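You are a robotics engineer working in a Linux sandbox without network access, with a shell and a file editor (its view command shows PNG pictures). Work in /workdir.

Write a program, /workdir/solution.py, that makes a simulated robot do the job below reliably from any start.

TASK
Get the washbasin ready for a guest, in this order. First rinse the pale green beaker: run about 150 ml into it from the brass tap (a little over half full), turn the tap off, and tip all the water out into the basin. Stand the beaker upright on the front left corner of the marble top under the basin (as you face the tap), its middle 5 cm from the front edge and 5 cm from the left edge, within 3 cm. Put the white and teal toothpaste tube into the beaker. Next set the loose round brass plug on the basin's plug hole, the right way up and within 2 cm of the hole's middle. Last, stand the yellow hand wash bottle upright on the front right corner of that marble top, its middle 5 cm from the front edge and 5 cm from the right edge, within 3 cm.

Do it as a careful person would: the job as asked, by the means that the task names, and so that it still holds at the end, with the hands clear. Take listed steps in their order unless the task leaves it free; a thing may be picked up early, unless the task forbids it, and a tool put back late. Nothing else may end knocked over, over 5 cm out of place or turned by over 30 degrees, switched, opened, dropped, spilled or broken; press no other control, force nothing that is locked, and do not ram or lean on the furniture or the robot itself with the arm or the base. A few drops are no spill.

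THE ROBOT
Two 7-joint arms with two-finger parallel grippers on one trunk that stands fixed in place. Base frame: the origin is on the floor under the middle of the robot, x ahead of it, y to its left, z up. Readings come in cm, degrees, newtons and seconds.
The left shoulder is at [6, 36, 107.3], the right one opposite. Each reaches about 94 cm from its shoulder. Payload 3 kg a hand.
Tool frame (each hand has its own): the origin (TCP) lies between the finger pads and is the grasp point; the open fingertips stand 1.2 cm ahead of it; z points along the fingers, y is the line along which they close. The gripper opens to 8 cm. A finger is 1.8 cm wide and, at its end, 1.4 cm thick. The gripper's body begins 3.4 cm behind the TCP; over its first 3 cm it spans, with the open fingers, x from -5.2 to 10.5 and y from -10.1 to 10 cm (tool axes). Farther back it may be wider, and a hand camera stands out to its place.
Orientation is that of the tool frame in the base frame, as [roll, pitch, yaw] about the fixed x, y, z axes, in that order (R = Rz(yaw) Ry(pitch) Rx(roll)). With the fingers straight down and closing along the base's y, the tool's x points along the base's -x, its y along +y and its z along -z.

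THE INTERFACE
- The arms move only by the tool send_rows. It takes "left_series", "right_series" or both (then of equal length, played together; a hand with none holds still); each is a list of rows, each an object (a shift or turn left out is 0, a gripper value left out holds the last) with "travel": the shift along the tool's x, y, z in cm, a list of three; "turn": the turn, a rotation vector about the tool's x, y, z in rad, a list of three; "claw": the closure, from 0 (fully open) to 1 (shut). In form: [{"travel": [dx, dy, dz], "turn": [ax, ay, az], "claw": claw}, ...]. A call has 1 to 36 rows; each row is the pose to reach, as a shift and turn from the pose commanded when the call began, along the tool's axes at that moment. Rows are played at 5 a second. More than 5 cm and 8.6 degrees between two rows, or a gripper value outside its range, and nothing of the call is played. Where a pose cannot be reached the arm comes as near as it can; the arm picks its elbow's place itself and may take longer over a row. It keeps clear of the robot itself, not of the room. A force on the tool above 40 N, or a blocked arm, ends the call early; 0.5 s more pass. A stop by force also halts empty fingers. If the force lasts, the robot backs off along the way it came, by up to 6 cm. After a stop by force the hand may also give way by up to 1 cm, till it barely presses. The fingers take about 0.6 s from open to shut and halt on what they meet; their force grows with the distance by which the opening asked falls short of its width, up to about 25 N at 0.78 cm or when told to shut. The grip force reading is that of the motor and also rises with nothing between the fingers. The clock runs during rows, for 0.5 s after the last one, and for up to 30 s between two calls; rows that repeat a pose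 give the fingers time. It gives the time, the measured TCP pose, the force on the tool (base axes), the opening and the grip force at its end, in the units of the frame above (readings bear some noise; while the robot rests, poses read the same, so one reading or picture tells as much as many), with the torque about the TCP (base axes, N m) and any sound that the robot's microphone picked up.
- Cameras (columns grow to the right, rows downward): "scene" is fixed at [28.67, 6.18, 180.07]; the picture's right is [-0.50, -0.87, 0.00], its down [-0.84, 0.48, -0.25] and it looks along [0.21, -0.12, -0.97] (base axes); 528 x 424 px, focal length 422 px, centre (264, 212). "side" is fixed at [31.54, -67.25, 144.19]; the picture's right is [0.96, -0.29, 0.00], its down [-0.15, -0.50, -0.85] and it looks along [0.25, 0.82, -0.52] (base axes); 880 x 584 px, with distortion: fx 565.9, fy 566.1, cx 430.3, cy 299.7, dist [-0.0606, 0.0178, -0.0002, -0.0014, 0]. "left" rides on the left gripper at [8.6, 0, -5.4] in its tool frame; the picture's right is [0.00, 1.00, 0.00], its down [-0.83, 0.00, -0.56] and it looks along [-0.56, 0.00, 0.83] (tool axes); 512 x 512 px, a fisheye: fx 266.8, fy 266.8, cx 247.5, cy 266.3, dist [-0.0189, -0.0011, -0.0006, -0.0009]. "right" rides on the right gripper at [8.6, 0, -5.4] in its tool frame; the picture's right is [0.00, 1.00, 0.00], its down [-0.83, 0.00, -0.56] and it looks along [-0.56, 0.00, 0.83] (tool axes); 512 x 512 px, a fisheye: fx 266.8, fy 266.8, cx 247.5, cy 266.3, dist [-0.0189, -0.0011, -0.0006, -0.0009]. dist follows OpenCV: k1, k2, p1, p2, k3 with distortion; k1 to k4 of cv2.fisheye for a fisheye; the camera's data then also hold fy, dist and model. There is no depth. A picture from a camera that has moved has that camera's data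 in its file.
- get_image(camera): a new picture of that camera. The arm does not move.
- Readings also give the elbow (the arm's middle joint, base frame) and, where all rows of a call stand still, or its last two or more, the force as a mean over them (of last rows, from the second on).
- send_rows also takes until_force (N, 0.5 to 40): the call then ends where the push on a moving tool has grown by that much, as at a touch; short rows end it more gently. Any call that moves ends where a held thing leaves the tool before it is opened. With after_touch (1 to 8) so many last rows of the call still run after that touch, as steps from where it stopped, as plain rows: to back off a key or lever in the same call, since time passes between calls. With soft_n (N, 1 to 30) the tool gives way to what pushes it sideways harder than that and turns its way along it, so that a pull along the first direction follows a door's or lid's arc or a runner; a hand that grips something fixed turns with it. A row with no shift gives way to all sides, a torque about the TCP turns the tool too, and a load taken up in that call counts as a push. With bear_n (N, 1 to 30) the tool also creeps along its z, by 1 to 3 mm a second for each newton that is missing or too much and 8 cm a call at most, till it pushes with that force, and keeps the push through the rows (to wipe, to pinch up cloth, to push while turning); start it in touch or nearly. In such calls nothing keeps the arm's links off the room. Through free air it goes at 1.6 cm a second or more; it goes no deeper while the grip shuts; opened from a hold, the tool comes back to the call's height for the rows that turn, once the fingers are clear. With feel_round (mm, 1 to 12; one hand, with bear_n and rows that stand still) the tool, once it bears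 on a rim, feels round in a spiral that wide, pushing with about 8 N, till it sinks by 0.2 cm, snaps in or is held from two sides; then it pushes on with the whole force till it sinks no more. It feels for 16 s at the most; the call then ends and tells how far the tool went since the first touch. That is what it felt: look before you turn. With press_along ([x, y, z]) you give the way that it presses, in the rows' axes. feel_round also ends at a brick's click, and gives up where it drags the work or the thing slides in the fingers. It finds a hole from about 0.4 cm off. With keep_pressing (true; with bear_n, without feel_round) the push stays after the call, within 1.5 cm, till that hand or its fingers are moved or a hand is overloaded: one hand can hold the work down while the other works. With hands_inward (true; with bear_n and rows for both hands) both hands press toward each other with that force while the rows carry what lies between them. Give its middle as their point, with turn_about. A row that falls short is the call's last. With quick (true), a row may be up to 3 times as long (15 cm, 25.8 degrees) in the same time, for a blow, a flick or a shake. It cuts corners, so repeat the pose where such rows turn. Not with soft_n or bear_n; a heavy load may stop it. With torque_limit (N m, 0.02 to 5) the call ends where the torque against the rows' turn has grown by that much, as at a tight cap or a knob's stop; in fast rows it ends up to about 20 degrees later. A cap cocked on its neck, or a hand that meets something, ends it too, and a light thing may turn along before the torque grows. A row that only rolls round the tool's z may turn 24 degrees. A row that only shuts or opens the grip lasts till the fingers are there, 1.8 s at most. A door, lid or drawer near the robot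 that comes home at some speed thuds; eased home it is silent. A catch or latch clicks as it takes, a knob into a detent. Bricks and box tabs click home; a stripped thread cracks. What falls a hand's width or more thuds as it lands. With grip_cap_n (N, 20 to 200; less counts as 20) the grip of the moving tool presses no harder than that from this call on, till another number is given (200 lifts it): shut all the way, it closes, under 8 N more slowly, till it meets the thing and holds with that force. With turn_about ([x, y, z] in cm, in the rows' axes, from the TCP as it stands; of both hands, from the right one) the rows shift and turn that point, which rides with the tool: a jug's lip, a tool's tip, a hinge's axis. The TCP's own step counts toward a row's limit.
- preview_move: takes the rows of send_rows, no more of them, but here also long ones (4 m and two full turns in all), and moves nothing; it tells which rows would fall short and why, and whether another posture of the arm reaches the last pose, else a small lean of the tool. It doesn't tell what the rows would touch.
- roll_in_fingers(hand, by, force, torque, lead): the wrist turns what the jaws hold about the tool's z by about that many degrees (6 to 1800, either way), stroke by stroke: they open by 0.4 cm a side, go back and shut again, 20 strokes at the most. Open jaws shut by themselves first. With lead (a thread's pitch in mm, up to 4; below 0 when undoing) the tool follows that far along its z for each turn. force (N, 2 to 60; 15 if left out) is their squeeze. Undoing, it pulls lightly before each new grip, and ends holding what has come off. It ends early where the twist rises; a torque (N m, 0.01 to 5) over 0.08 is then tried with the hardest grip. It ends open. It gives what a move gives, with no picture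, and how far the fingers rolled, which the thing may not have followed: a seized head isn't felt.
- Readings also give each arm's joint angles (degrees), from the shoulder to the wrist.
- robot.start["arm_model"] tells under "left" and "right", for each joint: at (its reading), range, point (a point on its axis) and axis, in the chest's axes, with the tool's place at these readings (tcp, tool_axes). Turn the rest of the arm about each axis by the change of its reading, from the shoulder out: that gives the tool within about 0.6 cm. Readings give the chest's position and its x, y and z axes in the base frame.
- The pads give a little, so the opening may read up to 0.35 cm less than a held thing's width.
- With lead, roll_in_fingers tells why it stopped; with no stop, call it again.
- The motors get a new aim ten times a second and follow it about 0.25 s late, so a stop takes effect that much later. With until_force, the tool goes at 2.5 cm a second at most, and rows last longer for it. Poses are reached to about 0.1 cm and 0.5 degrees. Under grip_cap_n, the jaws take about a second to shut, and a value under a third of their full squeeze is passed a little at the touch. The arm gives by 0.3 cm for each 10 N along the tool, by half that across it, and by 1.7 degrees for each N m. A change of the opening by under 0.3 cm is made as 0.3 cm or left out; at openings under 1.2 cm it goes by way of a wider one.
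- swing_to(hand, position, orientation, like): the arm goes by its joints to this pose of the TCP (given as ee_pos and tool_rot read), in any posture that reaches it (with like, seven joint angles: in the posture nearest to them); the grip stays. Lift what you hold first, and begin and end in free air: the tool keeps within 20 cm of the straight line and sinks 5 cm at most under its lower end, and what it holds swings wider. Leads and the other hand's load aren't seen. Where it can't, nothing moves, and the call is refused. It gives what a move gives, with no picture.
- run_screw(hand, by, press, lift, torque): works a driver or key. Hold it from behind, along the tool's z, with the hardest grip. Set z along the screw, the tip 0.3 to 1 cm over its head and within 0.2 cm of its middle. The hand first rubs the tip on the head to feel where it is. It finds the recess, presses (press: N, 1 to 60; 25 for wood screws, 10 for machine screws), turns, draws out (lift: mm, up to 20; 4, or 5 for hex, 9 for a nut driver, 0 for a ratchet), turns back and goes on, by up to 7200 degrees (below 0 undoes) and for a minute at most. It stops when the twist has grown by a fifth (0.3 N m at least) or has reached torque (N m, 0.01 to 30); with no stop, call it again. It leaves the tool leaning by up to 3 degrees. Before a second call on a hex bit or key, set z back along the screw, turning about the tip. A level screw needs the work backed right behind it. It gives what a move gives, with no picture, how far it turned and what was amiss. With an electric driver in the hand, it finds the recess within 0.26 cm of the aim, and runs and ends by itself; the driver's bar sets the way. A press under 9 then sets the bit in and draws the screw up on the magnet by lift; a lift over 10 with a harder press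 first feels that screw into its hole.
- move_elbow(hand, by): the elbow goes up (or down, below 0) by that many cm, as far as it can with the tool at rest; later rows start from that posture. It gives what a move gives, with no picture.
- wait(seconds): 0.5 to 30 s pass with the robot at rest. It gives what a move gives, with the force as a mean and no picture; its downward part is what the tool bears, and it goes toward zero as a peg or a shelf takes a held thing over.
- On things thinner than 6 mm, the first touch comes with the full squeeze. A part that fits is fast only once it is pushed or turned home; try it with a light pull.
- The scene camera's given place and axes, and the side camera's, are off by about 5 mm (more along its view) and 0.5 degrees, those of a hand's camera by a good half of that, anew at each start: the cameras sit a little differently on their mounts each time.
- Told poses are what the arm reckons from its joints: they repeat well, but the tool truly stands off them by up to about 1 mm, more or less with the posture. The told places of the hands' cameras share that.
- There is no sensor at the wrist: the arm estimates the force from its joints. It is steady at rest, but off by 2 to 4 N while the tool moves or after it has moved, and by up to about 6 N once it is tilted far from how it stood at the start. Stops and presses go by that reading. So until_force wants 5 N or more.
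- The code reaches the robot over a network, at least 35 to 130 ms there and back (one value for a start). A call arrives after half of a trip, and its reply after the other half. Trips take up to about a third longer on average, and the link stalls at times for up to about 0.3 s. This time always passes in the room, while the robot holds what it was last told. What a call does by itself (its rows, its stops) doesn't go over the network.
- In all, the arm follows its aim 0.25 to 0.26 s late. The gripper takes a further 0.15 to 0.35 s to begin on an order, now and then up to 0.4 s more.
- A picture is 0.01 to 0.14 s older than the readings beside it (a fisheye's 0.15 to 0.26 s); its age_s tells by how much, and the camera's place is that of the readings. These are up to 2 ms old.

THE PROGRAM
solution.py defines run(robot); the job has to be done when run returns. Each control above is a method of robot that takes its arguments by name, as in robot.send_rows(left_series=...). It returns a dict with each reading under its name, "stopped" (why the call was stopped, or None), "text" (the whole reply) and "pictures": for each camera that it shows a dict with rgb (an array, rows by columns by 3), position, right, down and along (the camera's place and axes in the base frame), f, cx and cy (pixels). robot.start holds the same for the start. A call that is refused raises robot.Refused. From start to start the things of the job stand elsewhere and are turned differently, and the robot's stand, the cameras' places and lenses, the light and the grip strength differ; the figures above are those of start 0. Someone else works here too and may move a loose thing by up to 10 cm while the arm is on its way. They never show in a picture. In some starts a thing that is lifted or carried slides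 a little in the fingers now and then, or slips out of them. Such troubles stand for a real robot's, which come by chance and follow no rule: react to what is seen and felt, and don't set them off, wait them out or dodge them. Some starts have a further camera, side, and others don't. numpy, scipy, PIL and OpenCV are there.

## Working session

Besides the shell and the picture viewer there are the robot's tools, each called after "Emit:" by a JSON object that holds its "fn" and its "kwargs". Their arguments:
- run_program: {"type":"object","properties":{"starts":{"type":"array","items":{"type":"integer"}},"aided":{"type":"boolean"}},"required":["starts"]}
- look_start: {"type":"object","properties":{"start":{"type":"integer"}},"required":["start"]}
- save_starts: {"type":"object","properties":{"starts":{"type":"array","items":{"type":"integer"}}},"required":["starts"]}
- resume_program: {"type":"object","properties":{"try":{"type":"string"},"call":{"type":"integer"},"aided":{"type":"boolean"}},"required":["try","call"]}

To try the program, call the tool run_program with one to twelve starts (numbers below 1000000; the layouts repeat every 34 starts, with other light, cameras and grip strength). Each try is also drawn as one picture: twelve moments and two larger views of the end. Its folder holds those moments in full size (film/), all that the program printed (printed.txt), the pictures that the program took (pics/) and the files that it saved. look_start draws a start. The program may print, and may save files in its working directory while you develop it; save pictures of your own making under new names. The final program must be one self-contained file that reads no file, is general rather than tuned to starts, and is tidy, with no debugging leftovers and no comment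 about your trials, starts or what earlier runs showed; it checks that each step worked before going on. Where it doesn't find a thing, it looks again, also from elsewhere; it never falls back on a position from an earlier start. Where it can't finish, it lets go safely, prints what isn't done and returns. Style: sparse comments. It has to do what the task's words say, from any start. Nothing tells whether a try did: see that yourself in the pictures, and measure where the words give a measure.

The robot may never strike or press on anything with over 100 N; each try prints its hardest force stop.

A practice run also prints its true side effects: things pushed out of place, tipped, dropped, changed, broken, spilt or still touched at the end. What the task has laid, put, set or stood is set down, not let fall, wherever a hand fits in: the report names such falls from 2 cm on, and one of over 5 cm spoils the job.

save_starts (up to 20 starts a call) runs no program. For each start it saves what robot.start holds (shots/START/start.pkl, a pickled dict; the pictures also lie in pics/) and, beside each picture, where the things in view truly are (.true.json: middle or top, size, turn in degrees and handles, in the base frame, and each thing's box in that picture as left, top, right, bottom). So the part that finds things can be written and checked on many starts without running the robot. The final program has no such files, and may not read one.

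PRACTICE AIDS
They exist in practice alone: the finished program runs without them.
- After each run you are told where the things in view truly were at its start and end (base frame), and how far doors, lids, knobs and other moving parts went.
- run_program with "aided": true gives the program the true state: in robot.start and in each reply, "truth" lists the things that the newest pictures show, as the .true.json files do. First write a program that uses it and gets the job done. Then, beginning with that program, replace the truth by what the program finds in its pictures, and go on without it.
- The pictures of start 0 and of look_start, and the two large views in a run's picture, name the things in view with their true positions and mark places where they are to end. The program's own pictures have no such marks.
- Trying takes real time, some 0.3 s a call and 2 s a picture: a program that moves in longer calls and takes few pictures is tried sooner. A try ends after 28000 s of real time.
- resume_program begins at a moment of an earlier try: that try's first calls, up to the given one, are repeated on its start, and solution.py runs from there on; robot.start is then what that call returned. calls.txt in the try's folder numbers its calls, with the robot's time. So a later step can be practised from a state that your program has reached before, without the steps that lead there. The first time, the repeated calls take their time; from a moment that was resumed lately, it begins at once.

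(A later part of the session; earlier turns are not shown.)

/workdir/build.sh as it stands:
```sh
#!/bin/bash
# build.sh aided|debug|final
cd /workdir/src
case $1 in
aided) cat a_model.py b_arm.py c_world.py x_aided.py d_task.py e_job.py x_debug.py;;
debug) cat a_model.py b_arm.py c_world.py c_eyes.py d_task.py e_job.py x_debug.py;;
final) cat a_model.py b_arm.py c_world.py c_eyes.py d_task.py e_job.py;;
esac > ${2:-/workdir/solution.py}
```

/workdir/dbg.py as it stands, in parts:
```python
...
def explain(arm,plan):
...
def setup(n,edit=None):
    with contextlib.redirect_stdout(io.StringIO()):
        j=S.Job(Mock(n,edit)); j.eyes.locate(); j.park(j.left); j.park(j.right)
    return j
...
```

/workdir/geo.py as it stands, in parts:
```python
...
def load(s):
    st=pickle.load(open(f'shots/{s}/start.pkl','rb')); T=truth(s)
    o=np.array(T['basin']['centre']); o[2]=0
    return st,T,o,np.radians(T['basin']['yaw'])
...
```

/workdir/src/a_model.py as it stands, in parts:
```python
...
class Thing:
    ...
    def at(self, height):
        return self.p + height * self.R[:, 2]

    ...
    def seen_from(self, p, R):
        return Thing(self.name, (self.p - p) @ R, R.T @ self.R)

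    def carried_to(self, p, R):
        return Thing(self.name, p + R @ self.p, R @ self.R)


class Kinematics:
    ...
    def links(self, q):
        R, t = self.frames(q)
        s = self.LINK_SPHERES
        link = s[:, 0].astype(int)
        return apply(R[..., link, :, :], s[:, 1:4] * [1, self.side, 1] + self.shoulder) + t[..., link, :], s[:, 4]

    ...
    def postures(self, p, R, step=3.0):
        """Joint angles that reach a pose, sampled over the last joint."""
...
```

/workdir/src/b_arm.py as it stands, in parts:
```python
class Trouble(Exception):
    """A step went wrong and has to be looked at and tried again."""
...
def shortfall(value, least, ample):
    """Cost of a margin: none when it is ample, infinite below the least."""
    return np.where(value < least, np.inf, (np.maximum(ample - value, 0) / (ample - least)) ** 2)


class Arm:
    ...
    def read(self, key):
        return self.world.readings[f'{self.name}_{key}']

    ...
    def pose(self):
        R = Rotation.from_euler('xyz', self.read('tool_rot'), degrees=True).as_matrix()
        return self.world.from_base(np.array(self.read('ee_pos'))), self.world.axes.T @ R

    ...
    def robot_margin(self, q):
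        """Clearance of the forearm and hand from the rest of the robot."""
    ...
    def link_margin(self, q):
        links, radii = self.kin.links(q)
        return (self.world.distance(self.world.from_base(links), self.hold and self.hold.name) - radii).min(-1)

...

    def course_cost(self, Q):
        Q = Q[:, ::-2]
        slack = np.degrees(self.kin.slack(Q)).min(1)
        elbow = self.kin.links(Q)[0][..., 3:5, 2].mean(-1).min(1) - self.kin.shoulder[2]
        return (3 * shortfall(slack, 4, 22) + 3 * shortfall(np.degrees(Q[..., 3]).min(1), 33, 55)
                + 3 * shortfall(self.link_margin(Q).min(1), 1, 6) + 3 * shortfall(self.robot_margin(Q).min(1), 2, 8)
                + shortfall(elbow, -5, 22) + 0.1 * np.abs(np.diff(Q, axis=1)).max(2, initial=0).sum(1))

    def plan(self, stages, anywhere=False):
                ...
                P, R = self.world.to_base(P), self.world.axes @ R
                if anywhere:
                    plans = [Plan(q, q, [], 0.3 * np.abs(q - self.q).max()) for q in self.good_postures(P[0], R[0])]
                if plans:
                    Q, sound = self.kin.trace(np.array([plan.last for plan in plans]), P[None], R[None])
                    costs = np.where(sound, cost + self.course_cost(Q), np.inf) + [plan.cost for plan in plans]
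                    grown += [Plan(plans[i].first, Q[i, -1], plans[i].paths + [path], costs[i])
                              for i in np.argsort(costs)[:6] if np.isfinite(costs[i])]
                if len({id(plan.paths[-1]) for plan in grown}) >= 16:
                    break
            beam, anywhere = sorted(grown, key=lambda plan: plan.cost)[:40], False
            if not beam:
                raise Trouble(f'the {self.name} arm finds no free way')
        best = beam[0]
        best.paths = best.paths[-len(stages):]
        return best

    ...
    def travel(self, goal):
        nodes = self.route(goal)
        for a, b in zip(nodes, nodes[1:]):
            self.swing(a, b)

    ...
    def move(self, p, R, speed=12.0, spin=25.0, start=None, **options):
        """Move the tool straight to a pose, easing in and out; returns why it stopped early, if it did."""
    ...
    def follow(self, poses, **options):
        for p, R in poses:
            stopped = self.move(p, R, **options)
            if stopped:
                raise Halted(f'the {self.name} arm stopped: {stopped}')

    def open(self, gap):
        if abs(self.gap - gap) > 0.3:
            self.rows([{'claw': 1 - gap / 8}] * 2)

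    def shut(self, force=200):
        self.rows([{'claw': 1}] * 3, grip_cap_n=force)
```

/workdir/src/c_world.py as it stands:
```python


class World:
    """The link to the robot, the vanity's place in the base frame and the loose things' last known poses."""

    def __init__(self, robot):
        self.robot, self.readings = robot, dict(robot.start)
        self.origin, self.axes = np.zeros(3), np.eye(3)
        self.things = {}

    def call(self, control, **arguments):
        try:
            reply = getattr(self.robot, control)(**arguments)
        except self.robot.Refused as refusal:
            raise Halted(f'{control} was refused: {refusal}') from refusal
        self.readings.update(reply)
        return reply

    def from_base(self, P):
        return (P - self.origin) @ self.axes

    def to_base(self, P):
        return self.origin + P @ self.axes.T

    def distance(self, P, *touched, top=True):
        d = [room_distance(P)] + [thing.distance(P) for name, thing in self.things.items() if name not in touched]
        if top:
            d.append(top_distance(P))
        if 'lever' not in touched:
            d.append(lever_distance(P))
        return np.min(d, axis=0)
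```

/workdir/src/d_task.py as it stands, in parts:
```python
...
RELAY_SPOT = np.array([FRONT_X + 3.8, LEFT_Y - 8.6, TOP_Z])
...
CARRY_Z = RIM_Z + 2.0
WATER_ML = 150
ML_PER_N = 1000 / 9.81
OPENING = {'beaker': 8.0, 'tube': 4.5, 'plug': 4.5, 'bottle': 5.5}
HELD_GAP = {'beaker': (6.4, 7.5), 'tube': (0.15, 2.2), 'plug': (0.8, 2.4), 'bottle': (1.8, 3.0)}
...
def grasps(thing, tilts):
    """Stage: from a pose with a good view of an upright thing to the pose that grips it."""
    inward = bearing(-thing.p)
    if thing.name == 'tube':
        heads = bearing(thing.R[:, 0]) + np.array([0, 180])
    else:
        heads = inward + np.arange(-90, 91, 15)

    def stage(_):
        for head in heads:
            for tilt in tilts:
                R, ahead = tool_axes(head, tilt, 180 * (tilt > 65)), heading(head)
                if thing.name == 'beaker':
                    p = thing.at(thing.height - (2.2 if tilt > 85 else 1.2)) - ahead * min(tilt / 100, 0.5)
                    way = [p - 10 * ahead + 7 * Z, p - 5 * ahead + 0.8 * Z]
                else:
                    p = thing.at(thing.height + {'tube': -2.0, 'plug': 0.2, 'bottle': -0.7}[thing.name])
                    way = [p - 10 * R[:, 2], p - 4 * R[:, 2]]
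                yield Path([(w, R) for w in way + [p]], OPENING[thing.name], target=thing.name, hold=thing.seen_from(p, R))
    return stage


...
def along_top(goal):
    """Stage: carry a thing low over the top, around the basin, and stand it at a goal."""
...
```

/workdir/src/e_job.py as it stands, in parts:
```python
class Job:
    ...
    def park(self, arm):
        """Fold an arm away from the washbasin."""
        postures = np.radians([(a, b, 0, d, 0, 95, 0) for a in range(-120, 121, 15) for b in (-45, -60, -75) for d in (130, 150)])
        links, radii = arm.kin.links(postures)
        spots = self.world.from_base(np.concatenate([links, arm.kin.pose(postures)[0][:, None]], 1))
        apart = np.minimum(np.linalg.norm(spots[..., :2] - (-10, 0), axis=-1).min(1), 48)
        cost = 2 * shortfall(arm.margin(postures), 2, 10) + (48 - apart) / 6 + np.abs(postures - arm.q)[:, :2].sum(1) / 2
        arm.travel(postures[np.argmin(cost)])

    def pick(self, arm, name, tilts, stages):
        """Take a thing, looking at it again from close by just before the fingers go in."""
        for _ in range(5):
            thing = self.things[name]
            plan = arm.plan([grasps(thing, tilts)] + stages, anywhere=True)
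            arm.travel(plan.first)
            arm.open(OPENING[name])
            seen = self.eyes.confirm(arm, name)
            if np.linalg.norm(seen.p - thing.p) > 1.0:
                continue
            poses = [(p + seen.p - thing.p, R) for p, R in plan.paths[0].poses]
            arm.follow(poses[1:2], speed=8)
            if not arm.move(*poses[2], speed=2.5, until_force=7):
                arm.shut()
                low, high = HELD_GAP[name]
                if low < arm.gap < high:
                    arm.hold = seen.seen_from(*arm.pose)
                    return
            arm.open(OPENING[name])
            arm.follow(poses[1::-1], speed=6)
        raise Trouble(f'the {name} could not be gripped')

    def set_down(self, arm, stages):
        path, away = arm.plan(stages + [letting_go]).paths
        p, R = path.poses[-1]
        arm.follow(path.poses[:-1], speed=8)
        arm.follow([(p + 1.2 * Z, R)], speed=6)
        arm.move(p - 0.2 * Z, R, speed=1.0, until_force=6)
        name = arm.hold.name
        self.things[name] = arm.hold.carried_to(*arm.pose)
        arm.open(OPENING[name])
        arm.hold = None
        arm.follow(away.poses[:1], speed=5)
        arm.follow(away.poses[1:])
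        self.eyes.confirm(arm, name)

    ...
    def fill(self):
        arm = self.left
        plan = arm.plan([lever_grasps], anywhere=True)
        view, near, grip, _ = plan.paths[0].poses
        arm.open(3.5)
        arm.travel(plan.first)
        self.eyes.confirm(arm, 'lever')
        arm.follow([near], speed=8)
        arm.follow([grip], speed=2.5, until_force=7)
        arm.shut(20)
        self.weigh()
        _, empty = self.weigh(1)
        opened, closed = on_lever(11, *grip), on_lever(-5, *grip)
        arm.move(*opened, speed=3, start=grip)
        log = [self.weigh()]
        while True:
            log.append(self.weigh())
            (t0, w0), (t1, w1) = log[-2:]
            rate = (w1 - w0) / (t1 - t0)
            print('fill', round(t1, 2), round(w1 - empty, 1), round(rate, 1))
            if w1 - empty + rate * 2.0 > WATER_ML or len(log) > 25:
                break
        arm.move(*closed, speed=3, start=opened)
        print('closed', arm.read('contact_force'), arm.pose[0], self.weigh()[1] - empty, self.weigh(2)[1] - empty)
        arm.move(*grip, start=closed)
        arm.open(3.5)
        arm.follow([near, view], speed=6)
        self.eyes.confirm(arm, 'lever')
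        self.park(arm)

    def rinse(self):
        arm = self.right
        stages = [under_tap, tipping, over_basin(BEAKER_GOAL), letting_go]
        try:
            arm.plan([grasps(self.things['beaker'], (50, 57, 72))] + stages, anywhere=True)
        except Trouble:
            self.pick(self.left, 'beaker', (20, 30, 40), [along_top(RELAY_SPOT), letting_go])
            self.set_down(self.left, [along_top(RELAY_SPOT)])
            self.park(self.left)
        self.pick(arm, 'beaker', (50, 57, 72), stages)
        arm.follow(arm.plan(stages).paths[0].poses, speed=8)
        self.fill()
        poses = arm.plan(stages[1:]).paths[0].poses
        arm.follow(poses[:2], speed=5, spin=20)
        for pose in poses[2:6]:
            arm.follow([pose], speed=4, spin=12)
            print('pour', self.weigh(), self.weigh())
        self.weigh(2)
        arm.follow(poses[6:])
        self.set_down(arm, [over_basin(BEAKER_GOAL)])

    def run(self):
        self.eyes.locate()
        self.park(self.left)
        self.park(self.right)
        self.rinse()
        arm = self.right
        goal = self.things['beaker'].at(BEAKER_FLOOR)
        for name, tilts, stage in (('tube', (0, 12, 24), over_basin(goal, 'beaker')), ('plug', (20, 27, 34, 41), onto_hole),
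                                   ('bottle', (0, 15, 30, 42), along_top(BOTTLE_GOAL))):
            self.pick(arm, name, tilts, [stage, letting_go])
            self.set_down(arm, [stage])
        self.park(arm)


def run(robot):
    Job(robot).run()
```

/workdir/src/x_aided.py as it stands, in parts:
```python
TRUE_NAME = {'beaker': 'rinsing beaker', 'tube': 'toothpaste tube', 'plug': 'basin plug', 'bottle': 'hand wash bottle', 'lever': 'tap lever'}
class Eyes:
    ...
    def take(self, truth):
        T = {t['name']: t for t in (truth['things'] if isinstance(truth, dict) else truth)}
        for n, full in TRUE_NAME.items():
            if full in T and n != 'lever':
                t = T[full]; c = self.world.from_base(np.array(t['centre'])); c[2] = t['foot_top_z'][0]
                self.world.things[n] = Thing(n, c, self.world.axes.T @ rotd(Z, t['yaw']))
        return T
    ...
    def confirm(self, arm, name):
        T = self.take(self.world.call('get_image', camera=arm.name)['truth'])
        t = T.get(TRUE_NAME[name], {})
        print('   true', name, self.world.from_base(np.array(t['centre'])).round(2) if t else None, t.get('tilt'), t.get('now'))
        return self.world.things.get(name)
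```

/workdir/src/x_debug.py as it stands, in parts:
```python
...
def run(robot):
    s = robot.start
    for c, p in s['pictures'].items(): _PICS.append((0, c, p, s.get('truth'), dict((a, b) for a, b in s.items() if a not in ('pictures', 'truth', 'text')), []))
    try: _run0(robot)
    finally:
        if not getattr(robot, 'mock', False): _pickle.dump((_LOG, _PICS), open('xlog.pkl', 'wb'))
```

```bash
cd /workdir; python3 - <<'E'
s=open('src/b_arm.py').read()
s=s.replace('''    def course_cost(self, Q):
        Q = Q[:, ::-2]
        slack = np.degrees(self.kin.slack(Q)).min(1)
        elbow = self.kin.links(Q)[0][..., 3:5, 2].mean(-1).min(1) - self.kin.shoulder[2]
        return (3 * shortfall(slack, 4, 22) + 3 * shortfall(np.degrees(Q[..., 3]).min(1), 33, 55)
                + 3 * shortfall(self.link_margin(Q).min(1), 1, 6) + 3 * shortfall(self.robot_margin(Q).min(1), 2, 8)
                + shortfall(elbow, -5, 22) + 0.1 * np.abs(np.diff(Q, axis=1)).max(2, initial=0).sum(1))
''','''    def course_cost(self, Q):
        Q = Q[:, ::-2]
        slack = np.degrees(self.kin.slack(Q)).min(1)
        elbow = self.kin.links(Q)[0][..., 3:5, 2].mean(-1).min(1) - self.kin.shoulder[2]
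        return (4 * shortfall(slack, 1, 22) + 4 * shortfall(np.degrees(Q[..., 3]).min(1), 29, 55)
                + 4 * shortfall(self.link_margin(Q).min(1), 0.3, 6) + 4 * shortfall(self.robot_margin(Q).min(1), 1, 8)
                + shortfall(elbow, -10, 22) + 0.1 * np.abs(np.diff(Q, axis=1)).max(2, initial=0).sum(1))
''')
s=s.replace('''    return np.where(value < least, np.inf, (np.maximum(ample - value, 0) / (ample - least)) ** 2)''',
'''    lack = np.maximum(ample - value, 0) / (ample - least)
    return np.where(lack > 1, np.inf, lack ** 2 + lack ** 8)''')
s=s.replace("if len({id(plan.paths[-1]) for plan in grown}) >= 16:","if len({id(plan.paths[-1]) for plan in grown}) >= (40 if anywhere else 16):")
s=s.replace('''        for p, R in poses:
            stopped = self.move(p, R, **options)
''','''        for p, R in poses:
            if np.linalg.norm(p - self.pose[0]) < 0.15 and np.abs(R - self.pose[1]).max() < 0.01:
                continue
            stopped = self.move(p, R, **options)
''')
open('src/b_arm.py','w').write(s)
s=open('src/d_task.py').read()
s=s.replace('''        heads = inward + np.arange(-90, 91, 15)
''','''        heads = inward + np.arange(-180, 180, 15)
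''')
open('src/d_task.py','w').write(s)
s=open('src/e_job.py').read()
old=s[s.index("    def pick(self"):s.index("    def set_down(")]
new='''    def choose(self, name, tilts, stages, arms):
        """The first arm that has an easy plan for a thing, else the one with the best."""
        offers = []
        for arm in arms:
            try:
                offers.append((arm, arm.plan([grasps(self.things[name], tilts)] + stages, anywhere=True)))
            except Trouble:
                continue
            if offers[-1][1].cost < EASY:
                break
        if not offers:
            raise Trouble(f'no arm can move the {name}')
        return min(offers, key=lambda offer: offer[1].cost)

    def pick(self, arms, name, tilts, stages):
        """Take a thing, looking at it again from close by just before the fingers go in."""
        for _ in range(5):
            thing = self.things[name]
            arm, plan = self.choose(name, tilts, stages, arms)
            self.park(arm.other)
            arm.travel(plan.first)
            arm.open(OPENING[name])
            seen = self.eyes.confirm(arm, name)
            if np.linalg.norm(seen.p - thing.p) > 1.0:
                print('MOVED', name, thing.p, seen.p)
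                continue
            poses = [(p + seen.p - thing.p, R) for p, R in plan.paths[0].poses]
            arm.follow(poses[1:2], speed=8)
            if not arm.move(*poses[2], speed=2.5, until_force=7):
                arm.shut()
                low, high = HELD_GAP[name]
                if low < arm.gap < high:
                    arm.hold = seen.seen_from(*arm.pose)
                    self.eyes.confirm(arm, name)
                    return arm
            print('MISSED', name)
            arm.open(OPENING[name])
            arm.follow(poses[1::-1], speed=6)
        raise Trouble(f'the {name} could not be gripped')

'''
s=s.replace(old,new)
s=s.replace('''        arm.travel(postures[np.argmin(cost)])
''','''        if np.abs(postures - arm.q).max(1).min() > 0.15:
            arm.travel(postures[np.argmin(cost)])
''')
s=s.replace('''        arm.follow([(p + 1.2 * Z, R)], speed=6)
''','''        arm.follow([(p + 1.2 * Z, R)], speed=6)
        self.eyes.confirm(arm, arm.hold.name)
        print('   believed', arm.hold.carried_to(*arm.pose).at(arm.hold.height / 2))
''')
old=s[s.index("        try:\n            arm.plan([grasps"):s.index("        arm.follow(arm.plan(stages).paths[0].poses, speed=8)")]
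new='''        try:
            direct = self.choose('beaker', (50, 57, 72), stages, [arm])[1].cost
        except Trouble:
            direct = np.inf
        if direct > 14 and np.linalg.norm(self.things['beaker'].p - RELAY_SPOT) > 2:
            self.pick([self.left], 'beaker', (20, 30, 40), [along_top(RELAY_SPOT), letting_go])
            self.set_down(self.left, [along_top(RELAY_SPOT)])
            self.park(self.left)
        self.pick([arm], 'beaker', (50, 57, 72), stages)
'''
s=s.replace(old,new)
s=s.replace('''            self.pick(arm, name, tilts, [stage, letting_go])
''','''            arm = self.pick([self.right, self.left], name, tilts, [stage, letting_go])
''')
s=s.replace("rate * 2.0 > WATER_ML","rate * 3.3 > WATER_ML")
s=s.replace('''def run(robot):
    Job(robot).run()''','''def run(robot):
    job = Job(robot)
    try:
        job.run()
    except Trouble as t:
        print('TROUBLE', t)
        if getattr(robot, 'mock', False): raise
        for i in range(2):
            r = job.world.call('get_image', camera=['scene', 'right'][i])
            print([(t['name'], job.world.from_base(np.array(t['centre'])).round(1).tolist(), t.get('tilt')) for t in r['truth']['things' if isinstance(r['truth'], dict) else slice(None)] if t['name'] in TRUE_NAME.values()])''')
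open('src/e_job.py','w').write(s)
s=open('src/d_task.py').read()
s=s.replace("WATER_ML = 150\n","WATER_ML = 150\nEASY = 9\n")
open('src/d_task.py','w').write(s)
s=open('src/x_aided.py').read()
s=s.replace("if full in T and n != 'lever':","if full in T and n != 'lever' and not T[full].get('tilt'):")
open('src/x_aided.py','w').write(s)
E
sed -i "s/if not getattr(robot, 'mock', False): _pickle/if not getattr(robot, 'mock', False): _pickle/" src/x_debug.py
(python3 mock.py $(seq 0 2 33) > /tmp/m0.txt &  python3 mock.py $(seq 1 2 33) > /tmp/m1.txt; wait); cat /tmp/m0.txt /tmp/m1.txt | sort -n
```

```text
0  23s calls 112 r4.94 r4.94 r4.09 l2.52 r1.95 r0.49 r0.73 r0.19 r7.45 r6.52 r1.85 r0.76  
1  23s calls 138 r28.26 l1.43 l0.59 r6.61 r5.10 l2.64 r2.75 r1.31 r0.70 r0.22 r5.23 r4.30 r1.88 r0.41  
2  23s calls 115 r12.31 r12.31 r8.36 l4.92 r4.92 r2.48 r0.78 r0.23 r4.86 r4.05 r1.20 r0.35  
3  20s calls 115 r6.93 r6.93 r4.32 l2.91 r1.76 r0.33 r0.91 r0.32 r5.24 r4.33 r2.10 r1.23  
4  19s calls 115 r9.26 r9.26 r5.20 l2.32 r2.96 r1.45 r0.66 r0.20 r9.33 f r7.61 r0.77 r0.18  
5  21s calls 114 r4.71 r4.71 r4.11 l2.79 r2.24 r0.80 r1.28 r0.43 r8.34 r7.37 r4.01 r2.03  
6  27s calls 118 r12.02 r12.02 r7.64 l4.74 r4.60 r2.40 r0.78 r0.23 r4.86 r4.06 r1.20 r0.35  
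7  23s calls 130 r16.55 l1.04 l0.42 r5.32 r3.99 l2.65 r1.83 r0.40 r0.71 r0.19 r6.88 r6.00 r0.43 r0.12  
8  24s calls 139 r28.26 l1.43 l0.59 r6.61 r5.11 l2.64 r2.76 r1.32 r0.70 r0.22 r5.24 r4.31 r1.85 r0.39  
9  21s calls 115 r9.78 r9.78 r6.28 l3.13 r2.11 r0.68 r1.39 r0.43 r8.41 r7.44 r3.98 r1.91  
10  24s calls 118 r5.36 r5.36 r4.15 l3.10 r2.02 r0.59 r1.45 r0.44 r6.26 r4.76 r2.75 r1.38  
11  24s calls 134 r28.34 l1.42 l0.58 r6.60 r5.09 l2.63 r2.75 r1.31 r0.70 r0.22 r7.75 r6.68 r0.54 r0.18  
12  20s calls 112 r7.53 r7.53 r4.69 l2.41 r1.85 r0.34 r0.63 r0.19 r6.29 r5.48 r4.30 r2.24  
13  23s calls 117 r7.68 r7.68 r4.40 l2.56 r1.82 r0.36 r0.64 r0.20 r7.49 r6.57 r1.06 r0.24  
14  27s calls 136 r17.80 l4.76 l1.52 r11.83 r8.36 l4.91 r5.23 r2.64 r0.78 r0.23 r5.09 r3.92 r1.69 r0.49  
15  23s calls 112 r6.63 r6.63 r5.48 l2.73 r3.35 r1.90 r0.67 r0.21 r5.51 r4.56 r3.82 r2.18  
16  21s calls 88 r11.95 r11.95 r7.13 l5.44 r3.25 r0.85 r0.64 r0.20 r5.47 r4.43 f f TROUBLE no arm can move the bottle 
17  23s calls 111 r7.06 r7.06 r6.44 l2.30 r4.60 r2.57 r0.74 r0.22 r5.24 r4.31 r0.48 r0.13  
18  24s calls 104 r8.45 r8.45 r6.60 l3.35 r4.18 r1.77 r0.55 r0.21 r5.27 r4.83 r0.50 r0.17  
19  21s calls 113 r6.44 r6.44 r4.55 l2.44 r2.09 r0.66 r0.71 r0.22 r5.23 r4.30 r0.61 r0.27  
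20  20s calls 118 r5.02 r5.02 r4.42 l2.77 r2.71 r1.21 r1.25 r0.43 r8.02 r6.41 r4.05 r1.17  
21  21s calls 141 r28.31 l1.43 l0.58 r6.61 r5.10 l2.64 r2.75 r1.32 r0.70 r0.22 r5.23 r4.31 r1.72 r0.55  
22  22s calls 110 r5.29 r5.29 r4.31 l2.35 r2.47 r1.02 r0.72 r0.22 r5.23 r4.30 r0.71 r0.21  
23  20s calls 117 r4.75 r4.75 r3.80 l2.77 r1.67 r0.16 r0.97 r0.26 r4.69 r4.27 r5.24 r2.99  
25  31s calls 138 r18.03 l4.92 l1.60 r12.43 r7.13 l4.90 r4.25 r2.02 r0.77 r0.23 r4.85 r4.04 r1.50 r0.40  
27  26s calls 111 r4.83 r4.83 r4.16 l2.30 r2.05 r0.24 r0.75 r0.25 r6.99 r6.20 r0.73 r0.29  
29  32s calls 118 r10.08 r10.08 r6.74 l2.52 r4.11 r2.68 r1.00 r0.29 r6.67 r4.84 r1.49 r0.88  
31  22s calls 105 r8.38 r8.38 r6.60 l3.35 r4.18 r1.77 r0.55 r0.21 r5.90 r5.21 r0.48 r0.26  
33  27s calls 148 r18.49 l15.02 l5.80 r7.36 r6.35 l5.16 r2.79 r0.82 r0.62 r0.17 r5.16 r4.19 r1.42 r0.43  Traceback (most recent call last):
  File "/workdir/mock.py", line 61, in <module>
    if a!='-v': trial(int(a),verbose=v)
                ~~~~~^^^^^^^^^^^^^^^^^^
  File "/workdir/mock.py", line 53, in trial
    try: S.run(Mock(n,edit))
         ~~~~~^^^^^^^^^^^^^^
  File "/tmp/mock_solution_1947.py", line 923, in run
    try: _run0(robot)
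         ~~~~~^^^^^^^
  File "/tmp/mock_solution_1947.py", line 880, in run
    job.run()
    ~~~~~~~^^
  File "/tmp/mock_solution_1947.py", line 867, in run
    self.rinse()
    ~~~~~~~~~~^^
  File "/tmp/mock_solution_1947.py", line 844, in rinse
    direct = self.choose('beaker', (50, 57, 72), stages, [arm])[1].cost
             ~~~~~~~~~~~^^^^^^^^^^^^^^^^^^^^^^^^^^^^^^^^^^^^^^^
  File "/tmp/mock_solution_1947.py", line 755, in choose
    offers.append((arm, arm.plan([grasps(self.things[name], tilts)] + stages, anywhere=True)))
                                         ~~~~~~~~~~~^^^^^^
KeyError: 'beaker'
```

```bash
cd /workdir; cat > t4.py <<'E'
from dbg import *
print(load(24)[1]['rinsing beaker'])
j=setup(16); w=j.world
w.things['beaker'].p[:]=S.BEAKER_GOAL; w.things['tube'].p[:]=S.BEAKER_GOAL; w.things['plug'].p[:]=S.PLUG_GOAL
print('shoulders',w.from_base(j.left.kin.shoulder),w.from_base(j.right.kin.shoulder))
for arm in (j.right,j.left):
  for tilts in ((0,15),(30,42),(50,58),(66,75),(85,)):
    try:
        pl=arm.plan([S.grasps(w.things['bottle'],tilts)],anywhere=True); print(arm.name,tilts); explain(arm,pl)
        pl=arm.plan([S.grasps(w.things['bottle'],tilts),S.along_top(S.BOTTLE_GOAL),S.letting_go],anywhere=True); explain(arm,pl)
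    except S.Trouble as e: print(arm.name,tilts,e)
E
python3 t4.py
```

```text
{'name': 'rinsing beaker', 'centre': [53.5, 24.1, 81.0], 'size': [7.2, 7.0, 8.8], 'yaw': 175.0, 'tilt': 1, 'foot_top_z': [76.6, 85.5], 'box': [405, 457, 467, 544]}
shoulders [-30.68  46.8  107.32] [-81.59  -4.11 107.32]
right (0, 15) the right arm finds no free way
right (30, 42) the right arm finds no free way
right (50, 58) the right arm finds no free way
right (66, 75) the right arm finds no free way
right (85,) the right arm finds no free way
left (0, 15)
total 1.5
  head  -27 tilt  15 own 0.0 pc 0.0 around 2.4 top 15.1 | slack 23(j2) q4 73 link 3.6 robot 22.2 elbow 6 cc 1.0 [-124  -76  103   73   72   68    4]
total 2.3
  head  -12 tilt  15 own 0.0 pc 0.4 around 1.7 top 15.1 | slack 35(j2) q4 72 link 4.2 robot 23.7 elbow 10 cc 0.5 [-129  -64  120   72   48   60   27]
  head  -12 tilt  15 own 0.0 pc 0.3 around 2.3 top 15.1 | slack 35(j2) q4 72 link 4.2 robot 11.9 elbow 10 cc 0.5 [-89 -55 112 101  45  54  43]
  head  -12 tilt  15 own 0.0 pc 0.0 around 3.4 top 15.1 | slack 44(j2) q4 99 link 17.1 robot 8.2 elbow 16 cc 0.1 [-83 -49 103  99  39  63  46]
left (30, 42)
total 1.9
  head    3 tilt  30 own 0.0 pc 1.2 around 1.1 top 15.2 | slack 28(j2) q4 76 link 6.3 robot 19.5 elbow 8 cc 0.2 [-121  -71  112   76   43   52   48]
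total 2.9
  head   18 tilt  42 own 0.0 pc 1.4 around 1.0 top 13.1 | slack 34(j7) q4 70 link 6.0 robot 21.0 elbow 10 cc 0.2 [-129  -63  128   71    3   55   84]
  head    3 tilt  42 own 0.2 pc 0.4 around 2.1 top 13.1 | slack 25(j7) q4 70 link 6.0 robot 11.9 elbow 10 cc 0.2 [-92 -49 124 101  -4  47  94]
  head    3 tilt  42 own 0.0 pc 0.0 around 3.8 top 14.2 | slack 24(j7) q4 97 link 16.9 robot 8.7 elbow 17 cc 0.0 [-84 -43 120  97  -6  59  95]
left (50, 58)
total 2.4
  head   18 tilt  50 own 0.0 pc 1.3 around 1.0 top 11.5 | slack 22(j7) q4 70 link 4.6 robot 21.6 elbow 11 cc 0.4 [ 47  59 -42  71 -18  56  97]
total 3.8
  head   18 tilt  50 own 0.0 pc 1.3 around 1.0 top 11.5 | slack 28(j7) q4 71 link 3.9 robot 20.0 elbow 9 cc 0.7 [-127  -65  127   71   -5   54   90]
  head    3 tilt  50 own 0.2 pc 0.4 around 2.1 top 11.5 | slack 18(j7) q4 71 link 3.9 robot 11.1 elbow 9 cc 0.5 [-91 -51 123 100 -12  48 101]
  head    3 tilt  50 own 0.0 pc 0.0 around 3.8 top 12.7 | slack 18(j7) q4 97 link 16.3 robot 8.0 elbow 16 cc 0.2 [-83 -47 121  97 -13  60 101]
left (66, 75)
total 3.5
  head   18 tilt  66 own 0.0 pc 1.1 around 1.1 top 14.0 | slack 44(j2) q4 66 link 2.4 robot 26.3 elbow 11 cc 1.8 [ 25  55  -1  67 -70  75 -61]
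total 5.0
  head   18 tilt  66 own 0.0 pc 1.1 around 1.1 top 14.0 | slack 44(j2) q4 66 link 2.4 robot 26.3 elbow 11 cc 1.8 [ 25  55  -1  67 -70  75 -61]
  head    3 tilt  66 own 0.2 pc 0.5 around 1.9 top 14.0 | slack 44(j2) q4 67 link 2.4 robot 17.5 elbow 11 cc 0.9 [ 42  39   7  94 -72  80 -48]
  head    3 tilt  66 own 0.0 pc 0.0 around 3.8 top 14.3 | slack 60(j2) q4 90 link 15.5 robot 12.2 elbow 19 cc 0.0 [ 48  38  10  90 -68  89 -49]
left (85,) the left arm finds no free way
```

```bash
cd /workdir; python3 - <<'E'
s=open('src/e_job.py').read()
s=s.replace('''        for arm in arms:
            try:
''','''        for arm in arms:
            self.park(arm.other)
            try:
''')
s=s.replace('''            self.park(arm.other)
            arm.travel(plan.first)
''','''            arm.travel(plan.first)
''')
open('src/e_job.py','w').write(s)
s=open('src/x_aided.py').read()
s=s.replace("not T[full].get('tilt')","(T[full].get('tilt') or 0) < 10")
open('src/x_aided.py','w').write(s)
E
(python3 mock.py 16 24 26 > /tmp/m0.txt &  python3 mock.py 28 30 32 > /tmp/m1.txt; wait); cat /tmp/m0.txt /tmp/m1.txt | sort -n; ./build.sh aided
```

```text
16  23s calls 118 r11.95 r11.95 r7.13 l5.44 r3.25 r0.85 r0.64 r0.20 r5.47 r4.43 f l2.34 l0.81  
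24  21s calls 137 f l2.07 l1.27 r6.59 r5.09 l2.63 r2.74 r1.30 r0.72 r0.21 r5.14 r4.30 r0.79 r0.31  
26  30s calls 122 r11.77 r11.77 r7.70 l3.93 r5.31 r2.51 r1.08 r0.34 r5.19 r4.05 r1.25 r0.29  
28  26s calls 115 r6.37 r6.37 r4.89 l4.87 r2.90 r0.67 r0.67 r0.18 r5.38 r4.09 r1.82 r0.41  
30  25s calls 120 r11.94 r11.94 r7.12 l5.43 r3.25 r0.84 r0.64 r0.20 r5.47 r4.46 f l2.01 l0.40  
32  26s calls 108 r5.18 r5.18 r3.98 l2.38 r1.99 r0.50 r0.69 r0.24 r7.28 r6.49 r0.86 r0.19  
```

Emit:
{"fn": "run_program", "kwargs": {"starts": [1,2,3,4,5,12,16,18,23,24,26,33], "aided": true}}

```text
start 1: the program crashed; ended at 6 s after 4 calls; force stops 0; side effects: none; picture: runs/006_start1/film.png
truly, at the start (base frame, cm): rinsing beaker middle [49.5, 23.2, 81.0], turned 0.0 degrees; basin middle [60.4, 4.4, 83.9], turned 0.0 degrees; vanity top middle [59.6, 3.9, 76.0], turned 0.0 degrees; toothpaste tube middle [44.0, -15.0, 84.8], turned 0.0 degrees; basin plug middle [54.0, -16.0, 78.1], turned 0.0 degrees; plug hole top [60.4, 4.4, 78.7], turned 0.0 degrees; hand wash bottle middle [73.6, -14.1, 85.0], turned -84.0 degrees; bottle cap middle [73.6, -14.1, 93.0], turned -84.0 degrees; temperature knob middle [77.0, 12.3, 112.2], turned to 0.0 degrees (shut -45.0, open 45.0); tap lever middle [76.0, 12.3, 107.1], turned to 0.0 degrees (shut 0.0, open 48.0)
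truly, at the end (base frame, cm): rinsing beaker middle [49.5, 23.2, 81.0], turned 0.0 degrees; basin middle [60.4, 4.4, 83.9], turned 0.0 degrees; vanity top middle [59.6, 3.9, 76.0], turned 0.0 degrees; toothpaste tube middle [44.0, -15.0, 84.8], turned 0.0 degrees; basin plug middle [54.0, -16.0, 78.1], turned 0.0 degrees; plug hole top [60.4, 4.4, 78.7], turned 0.0 degrees; hand wash bottle middle [73.6, -14.1, 85.0], turned -84.0 degrees
truly, parts that move: temperature knob turns from -45 (shut) to 45 (open) degrees: 0 at the start, 0 to 0 on the way, 0 at the end; tap lever turns from 0 (shut) to 48 (open) degrees: 0 at the start, 0 to 0 on the way, 0 at the end
#1 1.8 travel<park l [-21.4  45.2 123.4] q [-27 -36   3 128   1  88   6] F [0.0, -1.4, 3.4] gap 8.0 0.1 dq 0.7   
#2 3.7 travel<park l [-39.5  57.4 126.3] q [-61 -45   1 130   0  95  -1] F [2.6, 0.2, 2.1] gap 8.0 0.0 dq 1.3   
#3 5.6 travel<park r [-19.6 -36.5 135.3] q [  4 -41   2 118   0  88   6] F [0.1, 0.3, -0.7] gap 8.0 0.0 dq 0.4   
TROUBLE swing_to was refused: it found no way there; nothing moved
Traceback (most recent call last):
  File "solution.py", line 523, in call
    reply = getattr(self.robot, control)(**arguments)
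Refused: it found no way there; nothing moved

The above exception was the direct cause of the following exception:

Traceback (most recent call last):
  File "solution.py", line 923, in run
    try: _run0(robot)
         ~~~~~^^^^^^^
  File "solution.py", line 880, in run
    job.run()
    ~~~~~~~^^
  File "solution.py", line 866, in run
    self.park(self.right)
    ~~~~~~~~~^^^^^^^^^^^^
  File "solution.py", line 748, in park
    arm.travel(postures[np.argmin(cost)])
    ~~~~~~~~~~^^^^^^^^^^^^^^^^^^^^^^^^^^^
  File "solution.py", line 464, in travel
    self.swing(a, b)
    ~~~~~~~~~~^^^^^^
  File "solution.py", line 474, in swing
    reply = self.world.call('swing_to', hand=self.name, position=p.tolist(), like=np.degrees(q).tolist(),
  File "solution.py", line 900, in _call
    r = _call0(self, control, **k)
  File "solution.py", line 525, in call
    raise Halted(f'{control} was refused: {refusal}') from refusal
<run_path>.Halted: swing_to was refused: it found no way there; nothing moved

start 2: the program crashed; ended at 2 s after 2 calls; force stops 0; side effects: none; picture: runs/006_start2/film.png
truly, at the start (base frame, cm): rinsing beaker middle [30.5, 14.4, 81.0], turned -133.0 degrees; basin middle [53.7, 10.5, 83.9], turned 45.0 degrees; vanity top middle [53.5, 9.5, 76.0], turned 45.0 degrees; toothpaste tube middle [55.9, -14.8, 84.8], turned 45.0 degrees; basin plug middle [63.6, -8.5, 78.1], turned 45.0 degrees; plug hole top [53.7, 10.5, 78.7], turned 45.0 degrees; hand wash bottle middle [76.2, 6.7, 85.0], turned -39.0 degrees; temperature knob middle [59.9, 27.8, 112.2], turned to 0.0 degrees (shut -45.0, open 45.0); tap lever middle [59.2, 27.1, 107.1], turned to 0.0 degrees (shut 0.0, open 48.0)
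truly, at the end (base frame, cm): rinsing beaker middle [30.5, 14.4, 81.0], turned -133.0 degrees; basin middle [53.7, 10.5, 83.9], turned 45.0 degrees; vanity top middle [53.5, 9.5, 76.0], turned 45.0 degrees; toothpaste tube middle [55.9, -14.8, 84.8], turned 45.0 degrees; basin plug middle [63.6, -8.5, 78.1], turned 45.0 degrees; plug hole top [53.7, 10.5, 78.7], turned 45.0 degrees; hand wash bottle middle [76.2, 6.7, 85.0], turned -39.0 degrees; temperature knob middle [59.9, 27.8, 112.2], turned to 0.0 degrees (shut -45.0, open 45.0); tap lever middle [59.2, 27.1, 107.1], turned to 0.0 degrees (shut 0.0, open 48.0)
truly, parts that move: temperature knob turns from -45 (shut) to 45 (open) degrees: 0 at the start, 0 to 0 on the way, 0 at the end; tap lever turns from 0 (shut) to 48 (open) degrees: 0 at the start, 0 to 0 on the way, 0 at the end
#1 1.4 travel<park l [  3.   30.9 133.7] q [ -4 -53   4 127   2  91   7] F [1.1, -0.7, 0.6] gap 8.0 0.1 dq 0.3   
TROUBLE swing_to was refused: it found no way there; nothing moved
Traceback (most recent call last):
  File "solution.py", line 523, in call
    reply = getattr(self.robot, control)(**arguments)
Refused: it found no way there; nothing moved

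The above exception was the direct cause of the following exception:

Traceback (most recent call last):
  File "solution.py", line 923, in run
    try: _run0(robot)
         ~~~~~^^^^^^^
  File "solution.py", line 880, in run
    job.run()
    ~~~~~~~^^
  File "solution.py", line 865, in run
    self.park(self.left)
    ~~~~~~~~~^^^^^^^^^^^
  File "solution.py", line 748, in park
    arm.travel(postures[np.argmin(cost)])
    ~~~~~~~~~~^^^^^^^^^^^^^^^^^^^^^^^^^^^
  File "solution.py", line 464, in travel
    self.swing(a, b)
    ~~~~~~~~~~^^^^^^
  File "solution.py", line 474, in swing
    reply = self.world.call('swing_to', hand=self.name, position=p.tolist(), like=np.degrees(q).tolist(),
  File "solution.py", line 900, in _call
    r = _call0(self, control, **k)
  File "solution.py", line 525, in call
    raise Halted(f'{control} was refused: {refusal}') from refusal
<run_path>.Halted: swing_to was refused: it found no way there; nothing moved

start 3: the program crashed; ended at 2 s after 2 calls; force stops 0; side effects: none; picture: runs/006_start3/film.png
truly, at the start (base frame, cm): rinsing beaker middle [47.4, 12.2, 81.0], turned 114.0 degrees; basin middle [60.4, -5.6, 83.9], turned 0.0 degrees; vanity top middle [59.6, -6.1, 76.0], turned 0.0 degrees; toothpaste tube middle [44.0, -25.0, 84.8], turned 0.0 degrees; basin plug middle [54.0, -26.0, 78.1], turned 0.0 degrees; plug hole top [60.4, -5.6, 78.7], turned 0.0 degrees; hand wash bottle middle [73.7, -26.5, 85.0], turned 2.0 degrees; temperature knob middle [77.0, 2.3, 112.2], turned to 0.0 degrees (shut -45.0, open 45.0); tap lever middle [76.0, 2.3, 107.1], turned to 0.0 degrees (shut 0.0, open 48.0); bottle cap middle [73.7, -26.5, 93.0], turned 2.0 degrees
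truly, at the end (base frame, cm): rinsing beaker middle [47.4, 12.2, 81.0], turned 114.0 degrees; basin middle [60.4, -5.6, 83.9], turned 0.0 degrees; vanity top middle [59.6, -6.1, 76.0], turned 0.0 degrees; toothpaste tube middle [44.0, -25.0, 84.8], turned 0.0 degrees; basin plug middle [54.0, -26.0, 78.1], turned 0.0 degrees; plug hole top [60.4, -5.6, 78.7], turned 0.0 degrees; hand wash bottle middle [73.7, -26.5, 85.0], turned 2.0 degrees; temperature knob middle [77.0, 2.3, 112.2], turned to 0.0 degrees (shut -45.0, open 45.0); tap lever middle [76.0, 2.3, 107.1], turned to 0.0 degrees (shut 0.0, open 48.0); bottle cap middle [73.7, -26.5, 93.0], turned 2.0 degrees
truly, parts that move: temperature knob turns from -45 (shut) to 45 (open) degrees: 0 at the start, 0 to 0 on the way, 0 at the end; tap lever turns from 0 (shut) to 48 (open) degrees: 0 at the start, 0 to 0 on the way, 0 at the end
#1 1.8 travel<park l [-20.4  38.9 138. ] q [  3 -40   1 113   0  92   4] F [0.2, 1.5, -0.4] gap 8.0 0.0 dq 1.1   
TROUBLE swing_to was refused: it found no way there; nothing moved
Traceback (most recent call last):
  File "solution.py", line 523, in call
    reply = getattr(self.robot, control)(**arguments)
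Refused: it found no way there; nothing moved

The above exception was the direct cause of the following exception:

Traceback (most recent call last):
  File "solution.py", line 923, in run
    try: _run0(robot)
         ~~~~~^^^^^^^
  File "solution.py", line 880, in run
    job.run()
    ~~~~~~~^^
  File "solution.py", line 865, in run
    self.park(self.left)
    ~~~~~~~~~^^^^^^^^^^^
  File "solution.py", line 748, in park
    arm.travel(postures[np.argmin(cost)])
    ~~~~~~~~~~^^^^^^^^^^^^^^^^^^^^^^^^^^^
  File "solution.py", line 464, in travel
    self.swing(a, b)
    ~~~~~~~~~~^^^^^^
  File "solution.py", line 474, in swing
    reply = self.world.call('swing_to', hand=self.name, position=p.tolist(), like=np.degrees(q).tolist(),
  File "solution.py", line 900, in _call
    r = _call0(self, control, **k)
  File "solution.py", line 525, in call
    raise Halted(f'{control} was refused: {refusal}') from refusal
<run_path>.Halted: swing_to was refused: it found no way there; nothing moved

start 4: the program crashed; ended at 6 s after 4 calls; force stops 0; side effects: none; picture: runs/006_start4/film.png
truly, at the start (base frame, cm): rinsing beaker middle [54.5, 23.2, 81.0], turned 0.0 degrees; basin middle [65.4, 4.4, 83.9], turned 0.0 degrees; vanity top middle [64.6, 3.9, 76.0], turned 0.0 degrees; toothpaste tube middle [49.0, -15.0, 84.8], turned 0.0 degrees; basin plug middle [64.7, -15.1, 78.1], turned -177.0 degrees; plug hole top [65.4, 4.4, 78.7], turned 0.0 degrees; hand wash bottle middle [74.4, -15.7, 85.0], turned -93.0 degrees; temperature knob middle [82.0, 12.3, 112.2], turned to 0.0 degrees (shut -45.0, open 45.0); bottle cap middle [74.4, -15.7, 93.0], turned -93.0 degrees; tap lever middle [81.0, 12.3, 107.1], turned to 0.0 degrees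 (shut 0.0, open 48.0)
truly, at the end (base frame, cm): rinsing beaker middle [54.5, 23.2, 81.0], turned 0.0 degrees; basin middle [65.4, 4.4, 83.9], turned 0.0 degrees; vanity top middle [64.6, 3.9, 76.0], turned 0.0 degrees; toothpaste tube middle [49.0, -15.0, 84.8], turned 0.0 degrees; basin plug middle [64.7, -15.1, 78.1], turned -177.0 degrees; plug hole top [65.4, 4.4, 78.7], turned 0.0 degrees; hand wash bottle middle [74.4, -15.7, 85.0], turned -93.0 degrees
truly, parts that move: temperature knob turns from -45 (shut) to 45 (open) degrees: 0 at the start, 0 to 0 on the way, 0 at the end; tap lever turns from 0 (shut) to 48 (open) degrees: 0 at the start, 0 to 0 on the way, 0 at the end
#1 1.7 travel<park l [-20.1  42.7 128.7] q [-19 -25   3 112   0  93   6] F [0.3, -1.3, 1.6] gap 7.99 0.1 dq 0.2   
#2 4.0 travel<park l [-38.3  52.7 126.4] q [-43 -45  -1 130  -1  95   1] F [0.4, -0.9, 0.9] gap 7.99 0.1 dq 1.6   
#3 5.8 travel<park r [-25.9 -28.6 135.6] q [ 17 -40   2 117   0  88  12] F [2.2, -0.8, -0.4] gap 7.99 0.0 dq 0.9   
TROUBLE swing_to was refused: it found no way there; nothing moved
Traceback (most recent call last):
  File "solution.py", line 523, in call
    reply = getattr(self.robot, control)(**arguments)
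Refused: it found no way there; nothing moved

The above exception was the direct cause of the following exception:

Traceback (most recent call last):
  File "solution.py", line 923, in run
    try: _run0(robot)
         ~~~~~^^^^^^^
  File "solution.py", line 880, in run
    job.run()
    ~~~~~~~^^
  File "solution.py", line 866, in run
    self.park(self.right)
    ~~~~~~~~~^^^^^^^^^^^^
  File "solution.py", line 748, in park
    arm.travel(postures[np.argmin(cost)])
    ~~~~~~~~~~^^^^^^^^^^^^^^^^^^^^^^^^^^^
  File "solution.py", line 464, in travel
    self.swing(a, b)
    ~~~~~~~~~~^^^^^^
  File "solution.py", line 474, in swing
    reply = self.world.call('swing_to', hand=self.name, position=p.tolist(), like=np.degrees(q).tolist(),
  File "solution.py", line 900, in _call
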